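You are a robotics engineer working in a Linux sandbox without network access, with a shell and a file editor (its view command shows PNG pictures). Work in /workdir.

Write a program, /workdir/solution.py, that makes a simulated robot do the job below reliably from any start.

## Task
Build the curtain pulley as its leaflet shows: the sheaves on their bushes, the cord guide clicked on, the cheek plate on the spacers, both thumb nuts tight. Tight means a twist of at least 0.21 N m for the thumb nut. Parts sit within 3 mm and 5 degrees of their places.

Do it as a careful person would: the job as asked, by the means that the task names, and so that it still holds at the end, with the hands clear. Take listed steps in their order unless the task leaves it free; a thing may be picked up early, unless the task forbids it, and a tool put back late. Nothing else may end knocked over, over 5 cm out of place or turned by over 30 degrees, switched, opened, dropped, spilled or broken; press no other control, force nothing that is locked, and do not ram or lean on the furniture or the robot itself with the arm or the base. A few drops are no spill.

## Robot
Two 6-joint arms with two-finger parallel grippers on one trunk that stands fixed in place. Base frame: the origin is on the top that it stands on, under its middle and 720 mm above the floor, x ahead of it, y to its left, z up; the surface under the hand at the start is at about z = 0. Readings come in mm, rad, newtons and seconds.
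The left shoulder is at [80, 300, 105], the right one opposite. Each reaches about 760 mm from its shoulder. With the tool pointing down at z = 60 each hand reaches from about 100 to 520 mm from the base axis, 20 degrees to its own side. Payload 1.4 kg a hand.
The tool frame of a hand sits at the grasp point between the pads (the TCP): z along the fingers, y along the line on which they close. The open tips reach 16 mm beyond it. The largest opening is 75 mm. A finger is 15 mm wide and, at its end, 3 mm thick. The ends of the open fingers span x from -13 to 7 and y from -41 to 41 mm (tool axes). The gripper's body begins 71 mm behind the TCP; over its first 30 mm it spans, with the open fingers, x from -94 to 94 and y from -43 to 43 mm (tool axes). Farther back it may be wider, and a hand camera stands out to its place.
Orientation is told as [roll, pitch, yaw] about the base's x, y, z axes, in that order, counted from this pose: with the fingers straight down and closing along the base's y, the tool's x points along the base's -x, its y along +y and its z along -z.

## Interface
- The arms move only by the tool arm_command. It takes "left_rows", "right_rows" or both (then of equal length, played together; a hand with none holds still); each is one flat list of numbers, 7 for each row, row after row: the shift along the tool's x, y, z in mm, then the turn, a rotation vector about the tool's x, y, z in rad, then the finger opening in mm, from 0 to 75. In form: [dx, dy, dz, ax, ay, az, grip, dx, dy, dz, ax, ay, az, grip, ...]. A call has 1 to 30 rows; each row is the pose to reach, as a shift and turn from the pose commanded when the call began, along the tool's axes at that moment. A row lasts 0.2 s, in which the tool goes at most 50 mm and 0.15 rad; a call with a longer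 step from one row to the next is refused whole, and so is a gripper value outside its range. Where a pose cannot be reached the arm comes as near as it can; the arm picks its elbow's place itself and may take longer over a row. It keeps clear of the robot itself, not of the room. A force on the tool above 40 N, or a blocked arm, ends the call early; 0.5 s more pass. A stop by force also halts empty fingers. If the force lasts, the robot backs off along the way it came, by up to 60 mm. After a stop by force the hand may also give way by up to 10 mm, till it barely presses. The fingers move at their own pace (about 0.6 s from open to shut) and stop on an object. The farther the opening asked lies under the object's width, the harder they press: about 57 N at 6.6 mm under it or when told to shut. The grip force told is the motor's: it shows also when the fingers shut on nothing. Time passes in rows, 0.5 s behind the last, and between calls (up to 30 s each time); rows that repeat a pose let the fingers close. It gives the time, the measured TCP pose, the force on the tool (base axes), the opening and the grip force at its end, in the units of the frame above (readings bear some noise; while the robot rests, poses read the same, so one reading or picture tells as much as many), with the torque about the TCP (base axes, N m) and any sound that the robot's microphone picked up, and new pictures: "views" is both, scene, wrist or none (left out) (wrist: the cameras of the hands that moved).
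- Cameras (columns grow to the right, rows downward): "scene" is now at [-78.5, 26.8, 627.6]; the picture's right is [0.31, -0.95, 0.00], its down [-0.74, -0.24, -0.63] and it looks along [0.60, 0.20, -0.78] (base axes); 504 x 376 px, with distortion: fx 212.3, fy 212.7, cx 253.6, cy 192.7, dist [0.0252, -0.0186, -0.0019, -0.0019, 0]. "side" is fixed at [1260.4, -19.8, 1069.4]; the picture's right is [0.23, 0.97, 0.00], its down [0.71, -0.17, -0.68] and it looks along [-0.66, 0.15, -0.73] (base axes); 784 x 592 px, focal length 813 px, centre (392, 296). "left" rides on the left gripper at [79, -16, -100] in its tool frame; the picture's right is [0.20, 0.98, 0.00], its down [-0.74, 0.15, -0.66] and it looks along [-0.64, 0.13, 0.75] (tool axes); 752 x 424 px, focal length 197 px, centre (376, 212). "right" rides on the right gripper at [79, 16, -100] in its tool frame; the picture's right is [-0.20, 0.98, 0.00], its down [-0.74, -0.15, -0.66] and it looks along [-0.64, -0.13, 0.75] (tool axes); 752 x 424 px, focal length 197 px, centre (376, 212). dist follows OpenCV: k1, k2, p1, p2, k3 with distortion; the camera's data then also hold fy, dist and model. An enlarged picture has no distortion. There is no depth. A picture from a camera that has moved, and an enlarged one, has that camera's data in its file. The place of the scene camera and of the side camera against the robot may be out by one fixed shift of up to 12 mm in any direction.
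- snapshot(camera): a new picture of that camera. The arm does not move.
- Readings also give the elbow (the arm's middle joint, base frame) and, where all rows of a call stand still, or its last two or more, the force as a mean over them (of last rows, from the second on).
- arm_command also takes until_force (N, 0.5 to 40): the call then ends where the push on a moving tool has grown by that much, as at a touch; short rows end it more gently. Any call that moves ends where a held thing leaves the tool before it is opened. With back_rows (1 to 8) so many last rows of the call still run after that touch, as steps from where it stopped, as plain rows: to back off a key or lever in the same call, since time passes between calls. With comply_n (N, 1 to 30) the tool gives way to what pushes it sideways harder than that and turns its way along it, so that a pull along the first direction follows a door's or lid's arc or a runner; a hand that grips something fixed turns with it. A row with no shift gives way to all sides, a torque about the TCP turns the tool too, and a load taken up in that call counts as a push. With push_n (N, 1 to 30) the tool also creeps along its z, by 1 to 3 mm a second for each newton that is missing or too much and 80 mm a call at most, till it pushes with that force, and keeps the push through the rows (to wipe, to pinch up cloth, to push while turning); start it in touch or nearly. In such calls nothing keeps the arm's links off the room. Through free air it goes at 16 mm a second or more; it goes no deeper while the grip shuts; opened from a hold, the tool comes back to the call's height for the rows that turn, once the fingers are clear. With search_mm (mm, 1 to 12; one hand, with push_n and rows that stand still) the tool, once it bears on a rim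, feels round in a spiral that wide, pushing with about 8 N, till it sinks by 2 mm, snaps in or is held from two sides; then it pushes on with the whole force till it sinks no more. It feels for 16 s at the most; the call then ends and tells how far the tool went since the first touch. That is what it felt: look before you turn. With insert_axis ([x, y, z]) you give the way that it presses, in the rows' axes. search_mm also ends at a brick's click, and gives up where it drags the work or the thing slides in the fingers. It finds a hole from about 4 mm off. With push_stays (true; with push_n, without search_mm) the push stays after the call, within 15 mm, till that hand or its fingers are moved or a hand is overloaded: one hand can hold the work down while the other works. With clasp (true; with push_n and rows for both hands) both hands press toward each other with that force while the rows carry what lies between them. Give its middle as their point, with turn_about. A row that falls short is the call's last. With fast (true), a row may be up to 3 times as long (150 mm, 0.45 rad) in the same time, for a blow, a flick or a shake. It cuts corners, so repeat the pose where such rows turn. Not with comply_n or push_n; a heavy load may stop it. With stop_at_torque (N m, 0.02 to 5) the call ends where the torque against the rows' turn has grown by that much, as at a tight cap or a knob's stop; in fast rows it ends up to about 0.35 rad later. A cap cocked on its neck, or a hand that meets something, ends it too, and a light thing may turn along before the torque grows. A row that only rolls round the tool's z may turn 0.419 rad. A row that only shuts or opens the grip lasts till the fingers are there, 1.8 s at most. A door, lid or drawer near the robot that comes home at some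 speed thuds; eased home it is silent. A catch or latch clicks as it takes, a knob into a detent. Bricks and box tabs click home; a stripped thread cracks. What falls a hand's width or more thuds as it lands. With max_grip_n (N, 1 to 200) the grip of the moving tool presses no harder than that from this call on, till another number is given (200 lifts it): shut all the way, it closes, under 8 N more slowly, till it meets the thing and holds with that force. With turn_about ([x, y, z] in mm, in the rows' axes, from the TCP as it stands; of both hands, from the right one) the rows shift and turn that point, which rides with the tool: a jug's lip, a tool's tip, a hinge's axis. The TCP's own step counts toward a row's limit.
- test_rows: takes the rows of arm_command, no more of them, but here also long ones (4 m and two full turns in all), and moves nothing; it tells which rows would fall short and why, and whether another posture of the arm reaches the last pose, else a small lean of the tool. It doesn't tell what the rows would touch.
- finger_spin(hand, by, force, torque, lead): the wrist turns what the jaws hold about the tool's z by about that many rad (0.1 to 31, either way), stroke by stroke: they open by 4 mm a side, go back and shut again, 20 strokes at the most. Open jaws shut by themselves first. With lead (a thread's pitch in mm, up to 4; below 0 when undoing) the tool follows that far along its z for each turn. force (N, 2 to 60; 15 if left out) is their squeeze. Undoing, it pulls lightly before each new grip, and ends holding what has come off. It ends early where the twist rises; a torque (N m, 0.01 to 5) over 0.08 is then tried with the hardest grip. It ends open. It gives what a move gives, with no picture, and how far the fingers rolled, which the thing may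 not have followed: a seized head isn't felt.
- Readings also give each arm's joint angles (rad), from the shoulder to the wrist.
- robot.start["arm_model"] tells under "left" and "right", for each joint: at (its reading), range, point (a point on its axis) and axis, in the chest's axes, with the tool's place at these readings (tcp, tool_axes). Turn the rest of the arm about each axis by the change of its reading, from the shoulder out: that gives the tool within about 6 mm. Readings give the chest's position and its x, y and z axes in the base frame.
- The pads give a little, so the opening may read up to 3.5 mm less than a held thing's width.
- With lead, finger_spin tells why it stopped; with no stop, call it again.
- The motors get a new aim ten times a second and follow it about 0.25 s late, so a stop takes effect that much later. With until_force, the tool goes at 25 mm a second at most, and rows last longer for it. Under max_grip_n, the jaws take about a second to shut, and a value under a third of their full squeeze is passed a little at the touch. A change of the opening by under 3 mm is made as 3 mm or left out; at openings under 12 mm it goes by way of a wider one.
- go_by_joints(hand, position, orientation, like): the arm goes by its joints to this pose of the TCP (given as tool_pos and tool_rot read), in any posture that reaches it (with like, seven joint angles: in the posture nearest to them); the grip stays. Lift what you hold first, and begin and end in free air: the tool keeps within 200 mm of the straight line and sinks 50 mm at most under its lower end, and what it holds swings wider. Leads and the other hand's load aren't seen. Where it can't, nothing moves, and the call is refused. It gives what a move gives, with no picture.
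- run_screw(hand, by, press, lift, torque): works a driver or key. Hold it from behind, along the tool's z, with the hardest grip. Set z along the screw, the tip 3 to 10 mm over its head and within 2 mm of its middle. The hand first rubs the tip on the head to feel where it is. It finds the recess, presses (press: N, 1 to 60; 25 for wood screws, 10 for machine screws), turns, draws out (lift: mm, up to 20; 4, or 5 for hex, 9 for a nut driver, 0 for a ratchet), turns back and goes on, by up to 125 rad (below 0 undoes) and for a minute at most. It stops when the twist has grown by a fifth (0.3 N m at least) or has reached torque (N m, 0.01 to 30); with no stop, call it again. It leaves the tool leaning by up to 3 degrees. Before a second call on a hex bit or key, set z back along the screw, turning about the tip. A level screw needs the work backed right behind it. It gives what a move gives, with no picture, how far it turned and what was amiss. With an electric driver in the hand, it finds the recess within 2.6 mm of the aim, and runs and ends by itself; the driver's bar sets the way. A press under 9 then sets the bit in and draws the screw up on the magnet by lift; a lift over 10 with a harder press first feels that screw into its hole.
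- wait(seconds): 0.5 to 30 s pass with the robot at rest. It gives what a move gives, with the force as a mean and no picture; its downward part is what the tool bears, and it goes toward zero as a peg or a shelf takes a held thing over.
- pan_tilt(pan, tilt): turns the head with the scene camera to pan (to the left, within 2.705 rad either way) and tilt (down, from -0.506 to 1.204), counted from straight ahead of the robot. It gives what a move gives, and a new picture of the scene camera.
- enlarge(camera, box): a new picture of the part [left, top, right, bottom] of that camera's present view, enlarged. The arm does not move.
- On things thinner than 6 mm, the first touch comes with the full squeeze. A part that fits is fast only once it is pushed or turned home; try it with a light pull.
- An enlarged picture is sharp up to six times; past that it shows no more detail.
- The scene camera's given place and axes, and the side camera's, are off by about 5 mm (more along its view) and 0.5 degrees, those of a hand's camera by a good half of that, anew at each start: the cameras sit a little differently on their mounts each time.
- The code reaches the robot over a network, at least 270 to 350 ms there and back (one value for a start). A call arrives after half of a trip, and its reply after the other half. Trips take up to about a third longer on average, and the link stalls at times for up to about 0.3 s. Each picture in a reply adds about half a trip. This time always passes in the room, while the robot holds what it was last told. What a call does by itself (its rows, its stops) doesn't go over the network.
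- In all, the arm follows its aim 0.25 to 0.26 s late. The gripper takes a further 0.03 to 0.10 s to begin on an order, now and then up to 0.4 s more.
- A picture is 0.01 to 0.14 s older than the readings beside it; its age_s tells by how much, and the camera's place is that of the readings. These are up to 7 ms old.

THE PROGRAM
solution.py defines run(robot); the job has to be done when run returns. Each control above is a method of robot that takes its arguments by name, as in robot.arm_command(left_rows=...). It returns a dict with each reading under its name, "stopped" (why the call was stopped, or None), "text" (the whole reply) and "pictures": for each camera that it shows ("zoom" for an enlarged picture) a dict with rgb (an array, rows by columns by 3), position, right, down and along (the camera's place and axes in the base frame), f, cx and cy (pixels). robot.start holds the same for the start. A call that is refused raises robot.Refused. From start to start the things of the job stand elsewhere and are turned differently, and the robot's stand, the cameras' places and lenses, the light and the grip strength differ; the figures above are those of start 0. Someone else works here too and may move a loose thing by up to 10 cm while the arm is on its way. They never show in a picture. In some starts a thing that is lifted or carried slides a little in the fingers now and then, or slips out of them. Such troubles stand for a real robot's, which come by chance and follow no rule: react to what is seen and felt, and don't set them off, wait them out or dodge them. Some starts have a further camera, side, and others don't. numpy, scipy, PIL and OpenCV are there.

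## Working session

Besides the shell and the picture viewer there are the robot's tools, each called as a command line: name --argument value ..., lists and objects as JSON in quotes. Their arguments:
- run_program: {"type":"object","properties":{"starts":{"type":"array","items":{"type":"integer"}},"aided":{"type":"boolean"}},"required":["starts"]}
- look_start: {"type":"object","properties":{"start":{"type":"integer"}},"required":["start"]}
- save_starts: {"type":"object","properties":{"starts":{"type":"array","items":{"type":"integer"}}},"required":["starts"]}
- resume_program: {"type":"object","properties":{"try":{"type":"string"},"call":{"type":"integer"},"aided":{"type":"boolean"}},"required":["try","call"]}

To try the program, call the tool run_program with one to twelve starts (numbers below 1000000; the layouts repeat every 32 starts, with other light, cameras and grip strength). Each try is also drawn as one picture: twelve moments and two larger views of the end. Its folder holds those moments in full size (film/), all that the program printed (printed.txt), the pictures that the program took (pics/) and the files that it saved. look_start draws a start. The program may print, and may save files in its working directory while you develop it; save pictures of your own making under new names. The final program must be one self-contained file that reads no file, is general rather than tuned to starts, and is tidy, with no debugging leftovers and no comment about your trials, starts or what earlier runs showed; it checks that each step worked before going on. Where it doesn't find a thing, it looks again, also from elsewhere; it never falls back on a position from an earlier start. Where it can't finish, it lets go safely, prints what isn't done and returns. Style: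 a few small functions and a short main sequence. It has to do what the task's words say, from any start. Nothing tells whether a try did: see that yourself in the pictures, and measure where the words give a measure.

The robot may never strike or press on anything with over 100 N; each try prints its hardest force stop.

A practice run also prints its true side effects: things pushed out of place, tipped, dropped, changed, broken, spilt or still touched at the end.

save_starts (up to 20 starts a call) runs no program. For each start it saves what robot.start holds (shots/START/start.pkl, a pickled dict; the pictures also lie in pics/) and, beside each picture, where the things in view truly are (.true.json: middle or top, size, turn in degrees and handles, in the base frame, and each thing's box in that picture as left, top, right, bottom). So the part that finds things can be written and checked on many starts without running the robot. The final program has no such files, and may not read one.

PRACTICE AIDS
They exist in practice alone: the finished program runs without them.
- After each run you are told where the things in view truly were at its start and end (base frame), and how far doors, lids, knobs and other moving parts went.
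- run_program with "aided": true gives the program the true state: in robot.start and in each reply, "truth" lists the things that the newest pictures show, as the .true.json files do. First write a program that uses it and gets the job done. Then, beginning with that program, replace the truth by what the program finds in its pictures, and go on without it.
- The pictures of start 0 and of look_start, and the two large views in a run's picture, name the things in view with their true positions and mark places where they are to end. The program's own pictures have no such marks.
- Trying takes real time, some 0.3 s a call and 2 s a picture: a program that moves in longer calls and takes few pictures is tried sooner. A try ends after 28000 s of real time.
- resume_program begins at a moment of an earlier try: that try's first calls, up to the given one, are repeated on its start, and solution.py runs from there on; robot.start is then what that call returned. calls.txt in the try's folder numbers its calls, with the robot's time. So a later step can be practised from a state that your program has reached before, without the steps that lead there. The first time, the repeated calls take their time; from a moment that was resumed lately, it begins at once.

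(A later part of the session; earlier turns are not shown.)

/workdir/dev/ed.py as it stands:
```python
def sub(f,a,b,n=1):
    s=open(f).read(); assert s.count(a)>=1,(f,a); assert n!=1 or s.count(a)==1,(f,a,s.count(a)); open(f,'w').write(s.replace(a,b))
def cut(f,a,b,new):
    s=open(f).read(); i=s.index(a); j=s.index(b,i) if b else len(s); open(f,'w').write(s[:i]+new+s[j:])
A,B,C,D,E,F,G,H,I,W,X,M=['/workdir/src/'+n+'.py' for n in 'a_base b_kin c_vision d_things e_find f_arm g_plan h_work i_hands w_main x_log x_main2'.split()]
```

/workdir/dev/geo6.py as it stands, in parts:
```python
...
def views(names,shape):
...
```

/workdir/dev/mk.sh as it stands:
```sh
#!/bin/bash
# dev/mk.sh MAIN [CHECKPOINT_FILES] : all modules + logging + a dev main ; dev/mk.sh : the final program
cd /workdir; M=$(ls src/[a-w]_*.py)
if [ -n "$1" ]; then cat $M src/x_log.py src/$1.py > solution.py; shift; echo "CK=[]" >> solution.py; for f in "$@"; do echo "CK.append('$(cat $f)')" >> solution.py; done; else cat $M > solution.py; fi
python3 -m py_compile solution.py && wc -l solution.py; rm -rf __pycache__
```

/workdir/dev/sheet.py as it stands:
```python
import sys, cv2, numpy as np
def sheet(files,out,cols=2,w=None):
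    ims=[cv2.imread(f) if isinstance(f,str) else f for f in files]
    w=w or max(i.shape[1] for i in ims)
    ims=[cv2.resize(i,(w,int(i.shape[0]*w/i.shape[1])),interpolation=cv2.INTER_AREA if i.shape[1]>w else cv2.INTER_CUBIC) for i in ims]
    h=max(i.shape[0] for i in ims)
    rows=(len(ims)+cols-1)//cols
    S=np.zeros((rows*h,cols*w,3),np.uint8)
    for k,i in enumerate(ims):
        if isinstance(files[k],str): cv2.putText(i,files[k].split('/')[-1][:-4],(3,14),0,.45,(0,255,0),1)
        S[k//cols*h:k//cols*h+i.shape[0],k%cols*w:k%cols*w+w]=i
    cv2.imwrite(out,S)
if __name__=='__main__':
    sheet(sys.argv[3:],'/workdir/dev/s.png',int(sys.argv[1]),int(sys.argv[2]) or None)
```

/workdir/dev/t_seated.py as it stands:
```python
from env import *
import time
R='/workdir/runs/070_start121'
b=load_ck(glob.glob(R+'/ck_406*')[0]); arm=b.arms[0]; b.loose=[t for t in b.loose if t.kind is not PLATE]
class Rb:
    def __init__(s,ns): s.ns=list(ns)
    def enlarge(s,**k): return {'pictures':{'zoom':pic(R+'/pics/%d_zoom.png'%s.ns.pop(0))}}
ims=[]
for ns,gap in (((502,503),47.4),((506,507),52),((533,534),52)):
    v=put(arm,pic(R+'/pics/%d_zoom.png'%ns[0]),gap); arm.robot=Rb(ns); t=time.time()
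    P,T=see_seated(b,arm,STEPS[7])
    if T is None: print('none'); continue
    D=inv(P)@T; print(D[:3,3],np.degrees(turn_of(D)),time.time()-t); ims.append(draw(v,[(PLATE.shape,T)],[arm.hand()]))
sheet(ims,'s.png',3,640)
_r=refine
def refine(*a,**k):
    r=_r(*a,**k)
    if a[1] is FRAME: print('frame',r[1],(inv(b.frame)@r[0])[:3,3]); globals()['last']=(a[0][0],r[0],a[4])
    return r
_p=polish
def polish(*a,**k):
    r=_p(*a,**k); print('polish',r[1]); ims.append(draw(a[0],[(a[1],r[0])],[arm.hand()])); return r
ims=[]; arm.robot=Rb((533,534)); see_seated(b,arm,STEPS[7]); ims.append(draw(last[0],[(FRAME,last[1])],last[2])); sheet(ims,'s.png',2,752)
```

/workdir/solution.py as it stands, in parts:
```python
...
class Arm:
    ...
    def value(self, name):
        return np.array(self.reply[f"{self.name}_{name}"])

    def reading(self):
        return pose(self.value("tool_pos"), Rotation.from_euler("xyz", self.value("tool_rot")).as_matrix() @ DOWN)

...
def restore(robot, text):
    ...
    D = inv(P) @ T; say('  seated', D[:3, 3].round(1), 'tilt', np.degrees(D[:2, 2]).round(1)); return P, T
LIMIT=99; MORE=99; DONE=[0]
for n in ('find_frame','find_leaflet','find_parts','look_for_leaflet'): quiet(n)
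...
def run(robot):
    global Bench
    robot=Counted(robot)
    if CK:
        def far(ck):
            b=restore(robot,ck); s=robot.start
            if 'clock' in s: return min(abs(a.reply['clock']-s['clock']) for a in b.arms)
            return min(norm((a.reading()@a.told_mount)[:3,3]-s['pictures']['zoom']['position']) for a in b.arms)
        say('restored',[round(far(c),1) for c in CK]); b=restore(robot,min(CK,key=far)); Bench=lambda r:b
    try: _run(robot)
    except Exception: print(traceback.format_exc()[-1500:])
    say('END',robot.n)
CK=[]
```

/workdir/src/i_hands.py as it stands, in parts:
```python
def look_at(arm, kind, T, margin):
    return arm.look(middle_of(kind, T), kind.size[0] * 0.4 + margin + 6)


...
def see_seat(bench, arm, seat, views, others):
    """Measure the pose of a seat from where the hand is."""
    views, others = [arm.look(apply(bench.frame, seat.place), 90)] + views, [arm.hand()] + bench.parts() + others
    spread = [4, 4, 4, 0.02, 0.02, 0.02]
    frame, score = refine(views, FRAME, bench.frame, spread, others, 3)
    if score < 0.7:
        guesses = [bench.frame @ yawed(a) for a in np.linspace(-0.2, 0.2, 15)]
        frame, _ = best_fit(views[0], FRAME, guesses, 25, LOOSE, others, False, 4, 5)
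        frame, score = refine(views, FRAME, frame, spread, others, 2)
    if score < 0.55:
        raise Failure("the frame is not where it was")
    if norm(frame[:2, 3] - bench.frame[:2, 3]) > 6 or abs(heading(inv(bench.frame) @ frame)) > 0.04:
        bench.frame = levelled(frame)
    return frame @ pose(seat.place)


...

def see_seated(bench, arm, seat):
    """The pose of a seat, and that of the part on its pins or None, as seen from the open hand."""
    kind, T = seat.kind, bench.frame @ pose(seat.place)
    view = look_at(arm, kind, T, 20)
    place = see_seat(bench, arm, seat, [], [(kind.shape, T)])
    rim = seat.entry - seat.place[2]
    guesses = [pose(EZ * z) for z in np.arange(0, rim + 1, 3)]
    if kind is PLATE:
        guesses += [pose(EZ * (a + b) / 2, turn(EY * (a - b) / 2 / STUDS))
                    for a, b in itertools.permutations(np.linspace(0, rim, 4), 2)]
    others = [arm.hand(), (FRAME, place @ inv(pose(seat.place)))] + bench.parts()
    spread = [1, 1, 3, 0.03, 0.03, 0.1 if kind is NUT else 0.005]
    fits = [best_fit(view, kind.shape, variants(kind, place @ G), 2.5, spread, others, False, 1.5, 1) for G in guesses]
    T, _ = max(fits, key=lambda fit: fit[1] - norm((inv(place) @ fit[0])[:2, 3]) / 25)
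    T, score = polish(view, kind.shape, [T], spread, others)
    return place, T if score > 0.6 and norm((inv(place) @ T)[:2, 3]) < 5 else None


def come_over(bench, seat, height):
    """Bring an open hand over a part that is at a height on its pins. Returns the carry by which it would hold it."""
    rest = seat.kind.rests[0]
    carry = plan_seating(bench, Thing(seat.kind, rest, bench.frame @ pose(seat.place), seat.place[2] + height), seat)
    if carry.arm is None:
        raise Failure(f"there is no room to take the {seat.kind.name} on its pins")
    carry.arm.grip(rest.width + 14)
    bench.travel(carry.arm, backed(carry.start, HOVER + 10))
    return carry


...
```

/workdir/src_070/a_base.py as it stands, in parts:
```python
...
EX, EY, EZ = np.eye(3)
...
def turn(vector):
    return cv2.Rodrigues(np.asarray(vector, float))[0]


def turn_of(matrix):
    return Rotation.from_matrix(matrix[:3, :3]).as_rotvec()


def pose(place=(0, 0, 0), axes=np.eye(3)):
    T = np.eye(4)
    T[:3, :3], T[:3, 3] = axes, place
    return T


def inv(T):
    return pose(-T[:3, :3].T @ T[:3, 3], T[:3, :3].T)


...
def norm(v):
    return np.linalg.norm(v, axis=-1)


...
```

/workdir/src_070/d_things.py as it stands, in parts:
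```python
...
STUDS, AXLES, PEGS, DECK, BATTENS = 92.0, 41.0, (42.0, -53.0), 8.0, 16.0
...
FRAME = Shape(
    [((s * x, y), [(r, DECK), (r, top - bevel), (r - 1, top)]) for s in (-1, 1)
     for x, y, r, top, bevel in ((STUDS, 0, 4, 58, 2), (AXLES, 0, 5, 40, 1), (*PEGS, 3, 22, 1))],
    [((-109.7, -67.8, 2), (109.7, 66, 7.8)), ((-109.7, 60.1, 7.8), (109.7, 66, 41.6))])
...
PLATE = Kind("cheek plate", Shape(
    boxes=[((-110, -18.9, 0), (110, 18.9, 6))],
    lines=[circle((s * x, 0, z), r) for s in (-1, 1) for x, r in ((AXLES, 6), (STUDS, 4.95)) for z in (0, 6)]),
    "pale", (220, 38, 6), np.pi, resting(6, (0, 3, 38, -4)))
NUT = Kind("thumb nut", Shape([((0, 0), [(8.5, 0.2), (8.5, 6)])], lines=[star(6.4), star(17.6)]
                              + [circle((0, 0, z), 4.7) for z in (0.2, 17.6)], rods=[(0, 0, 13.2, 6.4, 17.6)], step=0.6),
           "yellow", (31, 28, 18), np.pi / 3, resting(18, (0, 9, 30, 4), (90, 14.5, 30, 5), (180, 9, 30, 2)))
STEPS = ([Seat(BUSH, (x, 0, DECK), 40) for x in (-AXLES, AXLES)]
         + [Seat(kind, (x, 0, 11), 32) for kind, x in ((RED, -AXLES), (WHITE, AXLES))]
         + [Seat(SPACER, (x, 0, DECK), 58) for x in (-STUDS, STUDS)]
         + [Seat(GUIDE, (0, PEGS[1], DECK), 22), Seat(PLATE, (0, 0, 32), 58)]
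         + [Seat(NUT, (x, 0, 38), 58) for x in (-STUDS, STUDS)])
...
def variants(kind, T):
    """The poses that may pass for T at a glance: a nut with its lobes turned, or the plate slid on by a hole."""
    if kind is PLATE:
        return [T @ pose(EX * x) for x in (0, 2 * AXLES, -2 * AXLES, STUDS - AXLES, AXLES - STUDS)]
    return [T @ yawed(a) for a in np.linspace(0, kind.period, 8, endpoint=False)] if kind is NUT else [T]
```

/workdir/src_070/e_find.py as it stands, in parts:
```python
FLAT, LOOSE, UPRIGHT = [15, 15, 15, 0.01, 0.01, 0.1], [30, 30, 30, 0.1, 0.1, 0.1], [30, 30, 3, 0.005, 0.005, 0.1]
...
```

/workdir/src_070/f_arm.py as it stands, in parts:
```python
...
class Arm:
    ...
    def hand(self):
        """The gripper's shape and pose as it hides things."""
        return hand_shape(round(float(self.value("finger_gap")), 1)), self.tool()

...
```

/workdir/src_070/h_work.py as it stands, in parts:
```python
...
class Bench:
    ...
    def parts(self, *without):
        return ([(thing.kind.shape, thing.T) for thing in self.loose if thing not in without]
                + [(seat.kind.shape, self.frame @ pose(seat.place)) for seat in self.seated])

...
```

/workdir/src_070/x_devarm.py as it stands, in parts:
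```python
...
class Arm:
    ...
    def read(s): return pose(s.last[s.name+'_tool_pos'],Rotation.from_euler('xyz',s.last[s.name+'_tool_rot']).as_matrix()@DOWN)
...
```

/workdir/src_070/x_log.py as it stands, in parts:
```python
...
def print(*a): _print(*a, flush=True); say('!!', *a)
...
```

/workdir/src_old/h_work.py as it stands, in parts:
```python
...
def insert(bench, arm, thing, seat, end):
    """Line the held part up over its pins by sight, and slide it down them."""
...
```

View /workdir/dev/s.png

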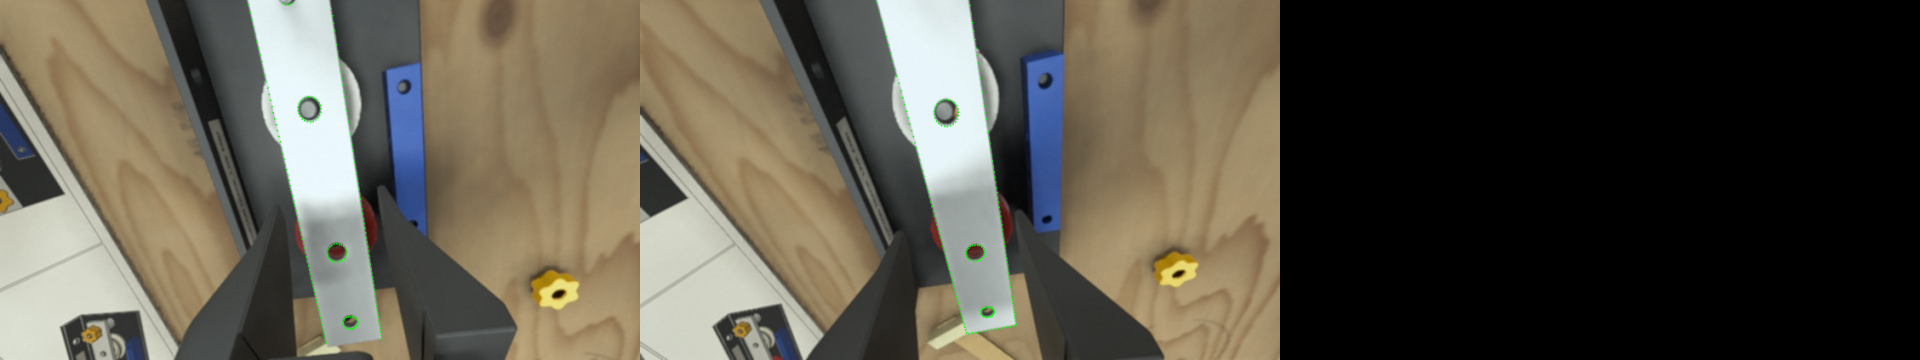

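```bash
cd /workdir/dev; sed -i 's/^ims=\[\]; arm.robot=Rb((533/import env; env.refine=refine; env.polish=polish\nims=[]; arm.robot=Rb((533/' t_seated.py; python3 t_seated.py | tail -12
```

```text
[-0.061 -1.568 15.276] [2.533 7.301 0.337] 1.5752365589141846
[-0.076 -1.548 14.679] [2.748 7.554 0.379] 1.877197504043579
none
frame 0.598422531613175 [-0.707  1.677  0.423]
frame 0.535704893358722 [-3.782  1.501  0.686]
frame 0.3186389066545516 [-2.179  3.982  0.135]
frame 0.36903641903031753 [-0.313 -2.31   1.766]
frame 0.2977296207011614 [-2.82   6.462  0.677]
frame 0.22514226719744987 [-11.798  -1.835   7.674]
frame 0.5603032735955121 [-2.694  1.035  1.523]
polish 0.5421160976560614
```

View /workdir/dev/s.png

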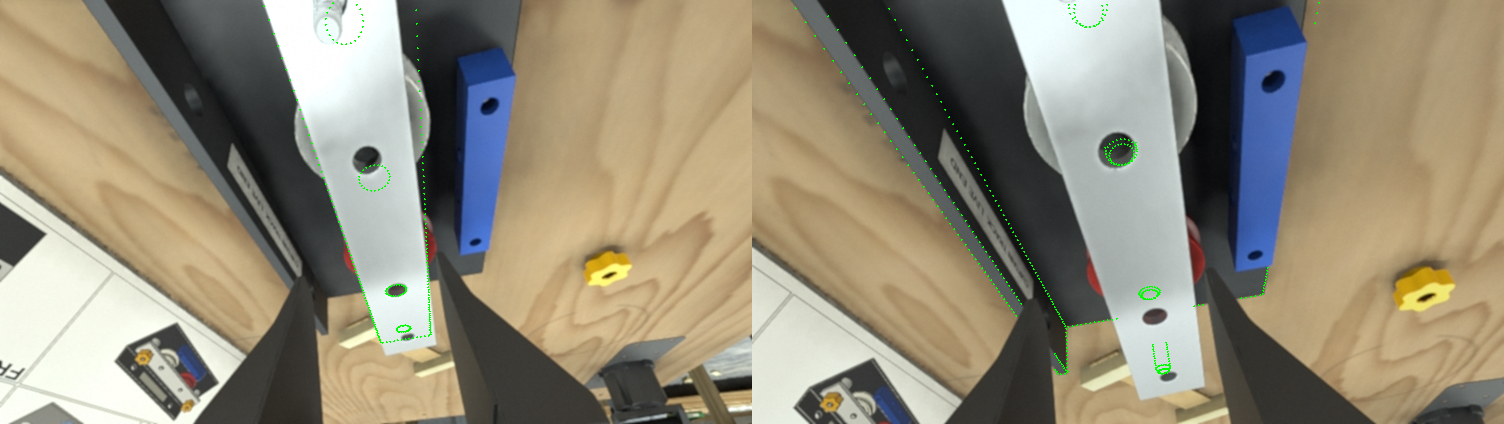

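```bash
cd /workdir/dev; cat >> t_seated.py <<'E'
_b=best_fit; env.refine=_r
def best_fit(*a,**k):
    r=_b(*a,**k)
    if a[1] is PLATE.shape:
        P=b.frame@pose(STEPS[7].place); f=lambda D:np.r_[D[:3,3],np.degrees(turn_of(D))].round(1)
        r2=_b(a[0],a[1],a[2][:1],*a[3:],**k); r3=_r([a[0]],a[1],a[2][0],a[4],a[5],3)
        print(f(inv(P)@a[2][0])[[2,4]],'%.2f'%r[1],f(inv(P)@r[0]),'| %.2f'%r2[1],'| %.2f'%r3[1],f(inv(P)@r3[0]))
    return r
env.best_fit=best_fit; arm.robot=Rb((533,534)); see_seated(b,arm,STEPS[7])
E
python3 t_seated.py | tail -22
```

```text
[ 1.5 -1.8] 0.50 [78.6  1.3  3.9  0.8 -0.2 -1.2] | 0.48 | 0.46 [-2.9  2.8  4.3  0.8 -0.1 -1.1]
[ 4.5 -1.8] 0.49 [80.   0.8  5.9  1.2 -0.4 -1.2] | 0.47 | 0.45 [-3.4  1.8  8.8  1.  -0.8 -1.2]
[ 7.5 -1.8] 0.46 [46.5  0.5 10.4  1.2 -1.5 -1.4] | 0.47 | 0.47 [-3.7  1.6  9.6  1.1 -1.1 -1.3]
[10.5 -1.8] 0.48 [47.3  0.5 10.6  1.1 -1.3 -1.4] | 0.48 | 0.49 [-4.4  1.  12.6  0.8 -0.4 -1.2]
[13.5 -1.8] 0.49 [47.  -0.7 15.8  0.8  0.2 -1.1] | 0.48 | 0.49 [-4.1  0.3 15.5  1.1 -0.  -1.1]
[16.5 -1.8] 0.47 [-4.2  0.2 16.1  1.3 -0.9 -1.3] | 0.47 | 0.50 [-4.   0.2 16.   1.3 -0.6 -1.2]
[19.5 -1.8] 0.48 [47.5 -1.3 18.4  1.1 -1.2 -1.3] | 0.51 | 0.48 [-3.9  0.2 16.1  1.3 -0.7 -1.2]
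[22.5 -1.8] 0.49 [-4.6 -1.3 22.7  1.1 -0.3 -1.1] | 0.49 | 0.51 [-4.  -0.4 18.8  0.9 -0.1 -1.1]
[25.5 -1.8] 0.52 [-4.8 -1.3 22.9  1.1 -0.5 -1.2] | 0.52 | 0.49 [-4.5 -1.3 22.7  1.2 -0.3 -1.1]
[ 5.8 -4.5] 0.46 [77.4 -0.8 13.6  1.6 -1.2 -1.4] | 0.24 | 0.50 [-3.8  1.6  9.9  2.  -2.5 -1.6]
[10.2 -7.2] 0.32 [77.5 -0.4 20.7  0.8 -6.5 -1.1] | 0.41 | 0.48 [-4.4  1.3 11.5  3.4 -4.2 -1.8]
[14.5 -9.9] 0.26 [76.6 -1.4 30.   0.6 -9.3 -1. ] | 0.21 | 0.21 [-4.2  0.4 14.4  1.1 -8.3 -1.2]
[5.8 0.9] 0.48 [78.7  1.5  3.1  0.5  0.9 -1. ] | 0.54 | 0.53 [-2.6  2.3  6.6  1.   2.2 -0.7]
[14.5 -4.5] 0.48 [46.8 -1.  17.2  1.3 -0.8 -1.2] | 0.52 | 0.50 [-4.1  0.2 16.3  1.6 -1.2 -1.3]
[18.8 -7.2] 0.32 [46.5 -0.9 24.6  1.2 -6.4 -1.1] | 0.37 | 0.39 [-4.6 -0.1 18.1  2.5 -4.1 -1.5]
[10.2  3.6] 0.51 [46.   0.3 11.4  1.4  2.5 -0.6] | 0.49 | 0.53 [-3.8  0.8 13.4  2.   3.1 -0.5]
[14.5  0.9] 0.47 [47.1 -0.4 14.2  0.8  1.3 -0.8] | 0.52 | 0.51 [-3.6  0.4 15.1  1.2  0.8 -0.9]
[23.2 -4.5] 0.38 [-3.4 -0.2 18.7  1.9 -3.4 -1.4] | 0.38 | 0.46 [-4.5 -0.7 20.3  2.  -2.2 -1.5]
[14.5  6.3] 0.46 [-2.9 -0.3 12.5  1.6  6.8 -0.7] | 0.46 | 0.66 [-3.6  0.4 15.6  3.9  5.5 -0.1]
[18.8  3.6] 0.48 [77.4 -1.  14.6  1.2  2.4 -0.7] | 0.54 | 0.52 [-4.5 -0.4 18.8  1.5  2.2 -0.7]
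[23.2  0.9] 0.51 [-3.6 -1.2 22.2  0.8  0.3 -1. ] | 0.51 | 0.54 [-4.6 -0.7 20.3  0.9  1.2 -0.8]
polish 0.5421160976560614
```

```bash
cd /workdir/dev; python3 - <<'E'
from ed import *
cut(I,'def see_seated(','def come_over','''def hangings(seat):
    """The poses over its seat, in groups of look-alikes, in which a part may hang on its pins: the plate also aslant."""
    rim = seat.entry - seat.place[2]
    if seat.kind is PLATE:
        ends = itertools.product(np.linspace(0, rim, 5), repeat=2)
        return [[pose(EZ * (a + b) / 2, turn(EY * (a - b) / (2 * STUDS)))] for a, b in ends]
    return [variants(seat.kind, pose(EZ * z)) for z in np.arange(0, rim + 1, 3)]


def see_seated(bench, arm, seat):
    """The pose of a seat, and that of the part on its pins or None, as seen from the open hand."""
    kind, T = seat.kind, bench.frame @ pose(seat.place)
    view = look_at(arm, kind, T, 20)
    place = see_seat(bench, arm, seat, [], [(kind.shape, T)])
    others = [arm.hand(), (FRAME, place @ inv(pose(seat.place)))] + bench.parts()
    spread, reach = [1, 1, 3, 0.03, 0.03, 0.1 if kind is NUT else 0.005], 4 if kind is PLATE else 1.5
    fits = [best_fit(view, kind.shape, place @ guesses, 2.5, spread, others, False, reach, 1) for guesses in hangings(seat)]
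    T, _ = max(fits, key=lambda fit: fit[1] - norm((inv(place) @ fit[0])[:2, 3]) / 25)
    T, score = polish(view, kind.shape, [T], spread, others)
    return place, T if score > 0.6 and norm((inv(place) @ T)[:2, 3]) < 5 else None


''')
s=open('t_seated.py').read(); s=s[:s.index('_r=refine')]; open('t_seated.py','w').write(s)
E
python3 t_seated.py
```

```text
[-0.12  -1.857 15.699] [0.192 7.222 0.519] 1.7393393516540527
[-0.088 -1.53  14.642] [2.776 7.547 0.38 ] 2.0749189853668213
[ 2.746  0.441 11.56 ] [4.464 9.682 1.216] 2.1322782039642334
```

```bash
cd /workdir; grep -E " 82[0-9]\.[0-9] s" runs/070_start121/calls.txt; python3 - <<'E'
import sys; sys.path.insert(0,'dev')
from ed import *
sub(M,"b=restore(robot,min(CK,key=far)); Bench=lambda r:b\n","""b=restore(robot,min(CK,key=far)); Bench=lambda r:b
        if FORGET:
            r=robot.wait(seconds=.5); b.loose=[t for t in b.loose if t.kind.name not in FORGET]
            for a in b.arms: a.reply=r; a.aim=a.reading(); a.gap=float(a.value('finger_gap'))
""")
sub(M,"LIMIT=99;","FORGET=[]; LIMIT=99;")
E
dev/mk.sh x_main2 runs/070_start121/ck_406_cheekplate.txt; echo "MORE=1; FORGET=['cheek plate']" >> solution.py
```

```text
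455 820.2 s enlarge
456 821.5 s arm_command
457 822.9 s arm_command
458 824.5 s arm_command
459 824.8 s enlarge
460 825.3 s enlarge
461 827.5 s arm_command
462 829.1 s arm_command
463 829.4 s enlarge
1818 solution.py
```

resume_program --try "070_start121" --call 458

```text
start 121: the program ran to its end; ended at 930 s after 62 calls; force stops 0; side effects: none; picture: runs/071_start121/film.png
truly, at the start (base frame, mm): bronze bush middle [193.0, -398.0, 12.0], turned -88.0 degrees; red sheave wheel middle [350.0, -354.0, 9.0], turned -103.0 degrees; spacer sleeve middle [169.0, 229.0, 12.0], turned 100.0 degrees; bronze bush middle [483.0, -225.0, 12.0], turned 147.0 degrees; white sheave wheel middle [200.0, 76.0, 9.0], turned 89.0 degrees; spacer sleeve middle [366.0, -295.0, 12.0], turned 177.0 degrees; cheek plate middle [370.0, 105.0, 19.0], turned -60.0 degrees; thumb nut middle [196.0, -3.0, 9.0], turned -82.0 degrees; thumb nut middle [214.0, -487.0, 9.0], turned -19.0 degrees; cord guide middle [480.0, -452.0, 9.0], turned 142.0 degrees; pulley frame middle [359.0, -130.0, 29.0], turned -90.0 degrees; batten rest middle [370.0, 105.0, 8.0], turned -60.0 degrees; curtain pulley leaflet middle [643.0, -100.0, 133.0], turned -89.0 degrees
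truly, at the end (base frame, mm): bronze bush middle [360.0, -89.0, 20.0], turned 17.0 degrees; red sheave wheel middle [359.0, -90.0, 20.0], turned 1.0 degrees; spacer sleeve middle [360.0, -223.0, 20.0], turned -159.0 degrees; bronze bush middle [360.0, -171.0, 20.0], turned 105.0 degrees; white sheave wheel middle [359.0, -171.0, 20.0], turned 45.0 degrees; spacer sleeve middle [360.0, -39.0, 20.0], turned -107.0 degrees; cheek plate middle [360.0, -129.0, 35.0], turned 90.0 degrees; thumb nut middle [196.0, -3.0, 9.0], turned -82.0 degrees; thumb nut middle [214.0, -487.0, 9.0], turned -19.0 degrees; cord guide middle [307.0, -130.0, 19.0], turned -90.0 degrees
Trouble: no cheek plate is to be found.
Stopped: limit. Not done: thumb nut, thumb nut.
```

```bash
cd /workdir; dev/ts.sh runs/071_start121 | cut -c1-600; grep -E "sight|seated|push" runs/071_start121/trace.txt | cut -c1-150
```

```text
071_start121: |407pla !!Trouble: no cheek plate is to be found. {right hand out of reach, appro} <survey> MISS['cheek plate'] <come_over> ?fra2:0.60 ?fra3:0.62 ?fra4:0.61 S15.0 <come_over> ?fra7:0.61 ?fra8:0.61 ?che9:0.65 S22.5 ?che10:0.64 ?fra12:0.51 11 W ?fra16:0.54 2 2 2 ?fra23:0.58 S-0.6 !!Stopped: limit. Not done: thumb nut, thumb nut. END468
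 874.2   seated [ 1.9 -1.5 15. ] tilt [ 7.9 -3. ]
 879.3   seated [ 4.2 -0.6 22.5] tilt [6.4 2.1]
 892.1   sight [16.3  2.6 11.2] tilt [-2.1  7.9  0.5]
 897.3    push [ 350.2 -107.1   43.9] off [  3.5 -16.5   2.4] [-1.4 -0.4  0.5] F 0 [0.2 0.4 0.8] T [-0.17  0.03 -0.01]
 897.3   sight [10.5  0.2  2.5] tilt [2.1 1.  0.8]
 902.7    push [ 354.2 -112.9   43.2] off [-0.9 -7.3  2.1] [-1.7  0.2  0.5] F 2 [ 0.  -2.9  2.2] T [ 0.12 -0.01  0.11]
 902.7   sight [7.9 0.  1.8] tilt [0.1 0.9 0.2]
 907.7    push [ 353.4 -112.1   42.2] off [-0.6 -7.6  2.7] [-1.9  0.3  0.5] F 5 [-0.2 -2.4  4.8] T [0.09 0.02 0.13]
 907.7   sight [ 9.3 -0.3  1.5] tilt [-0.   0.9  0.3]
 910.4    push [ 352.8 -119.7   44.9] off [ 0.1 -1.2  0.9] [-0.2  0.1 -0.1] F 0 [-2.9 -3.   0.1] T [ 0.1  -0.03  0.  ]
 913.5    push [ 353.1 -115.8   80.5] off [-1.4  1.5 -3.2] [ 0.4  0.4 -0.3] F 0 [-0.6 -0.3  0.2] T [0.   0.02 0.02]
 913.5   seated [-0.5  0.9 -0.6] tilt [ 0.4 -0.4]
```

```bash
cd /workdir; R=runs/071_start121; grep "fit " $R/trace.txt | sed -n 5,18p | cut -c1-100; python3 dev/sheet.py 3 600 $R/f008* $R/f009* $R/f011* $R/f013* $R/f014* $R/f015*
```

```text
 879.3    fit frame [6] 0.68 [ 0.02  0.51 -0.79  0.12  0.02 -0.1 ]
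 879.3    fit frame [7] 0.61 [-15.25   1.46  -5.87   5.34   2.48  12.21]
 879.3    fit frame [8] 0.61 [-0.06  0.03 -0.09  0.    0.05  0.02]
 879.3    fit cheek plate [9] 0.65 [ 2.42 -0.05  1.02 -0.2   0.05 -0.06]
 892.1    fit cheek plate [10] 0.64 [ 1.34 -0.11  0.24 -0.03  0.25  0.98]
 892.1    fit cheek plate [11] 0.76 [ 0.06 -0.02  0.04  0.09  0.02  0.03]
 892.1    fit frame [12] 0.51 [ 0.03 -2.22  4.1  -0.78  0.29 -0.61]
 892.1    fit frame [13] 0.87 [ 0.08 -7.12  2.5   2.06  0.06 10.57]
 892.1    fit frame [14] 0.81 [ 0.03 -0.04  0.02  0.13  0.    0.  ]
 897.3    fit cheek plate [15] 0.91 [-0.5   0.01 -0.92  0.39  1.67 -0.45]
 897.3    fit frame [16] 0.54 [ 0.66  0.73  1.58  1.89 -0.24 -0.26]
 897.3    fit frame [17] 0.83 [ 6.    4.02 -1.04  0.95 -0.93 10.65]
 897.3    fit frame [18] 0.89 [-0.39  0.21 -0.35 -0.03  0.17  0.12]
 902.7    fit cheek plate [19] 0.99 [ 0.01 -0.02 -0.54  0.2   2.75 -0.1 ]
```

View /workdir/dev/s.png

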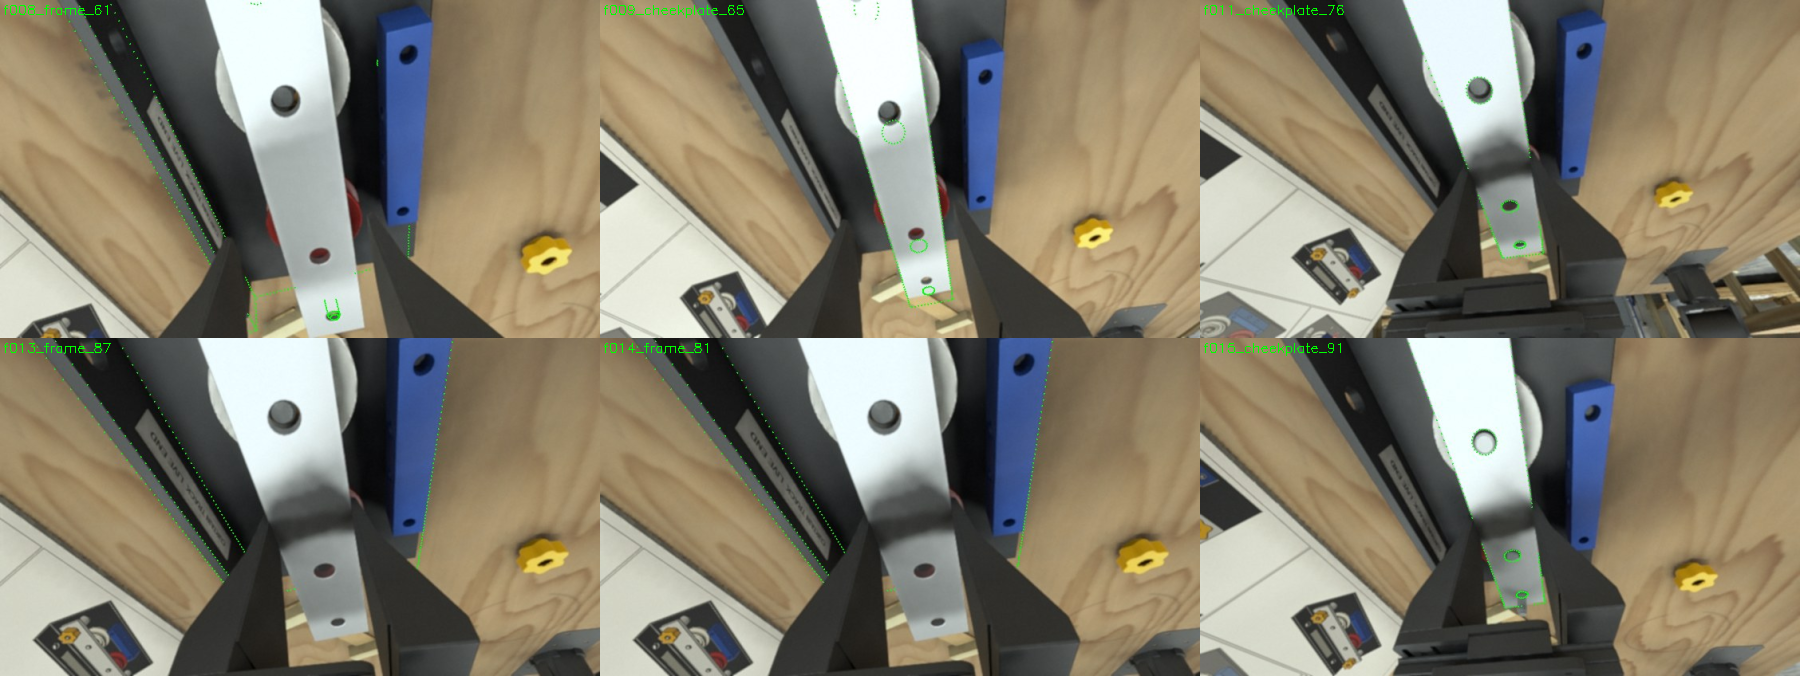

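```bash
cd /workdir; python3 - <<'E'
import sys; sys.path.insert(0,'dev')
from ed import *
sub(I,'''        frame, _ = best_fit(views[0], FRAME, guesses, 25, LOOSE, others, False, 4, 5)
        frame, score = refine(views, FRAME, frame, spread, others, 2)
''','''        moved, _ = best_fit(views[0], FRAME, guesses, 25, LOOSE, others, False, 4, 5)
        moved, other = refine(views, FRAME, moved, spread, others, 2)
        frame, score = (moved, other) if other > score + 0.04 else (frame, score)
''')
E
cp -r src src_072; dev/mk.sh x_main2; df -h /workdir | tail -1
```

```text
1818 solution.py
/dev/vda        252G  7.8G   74G  10% /
```

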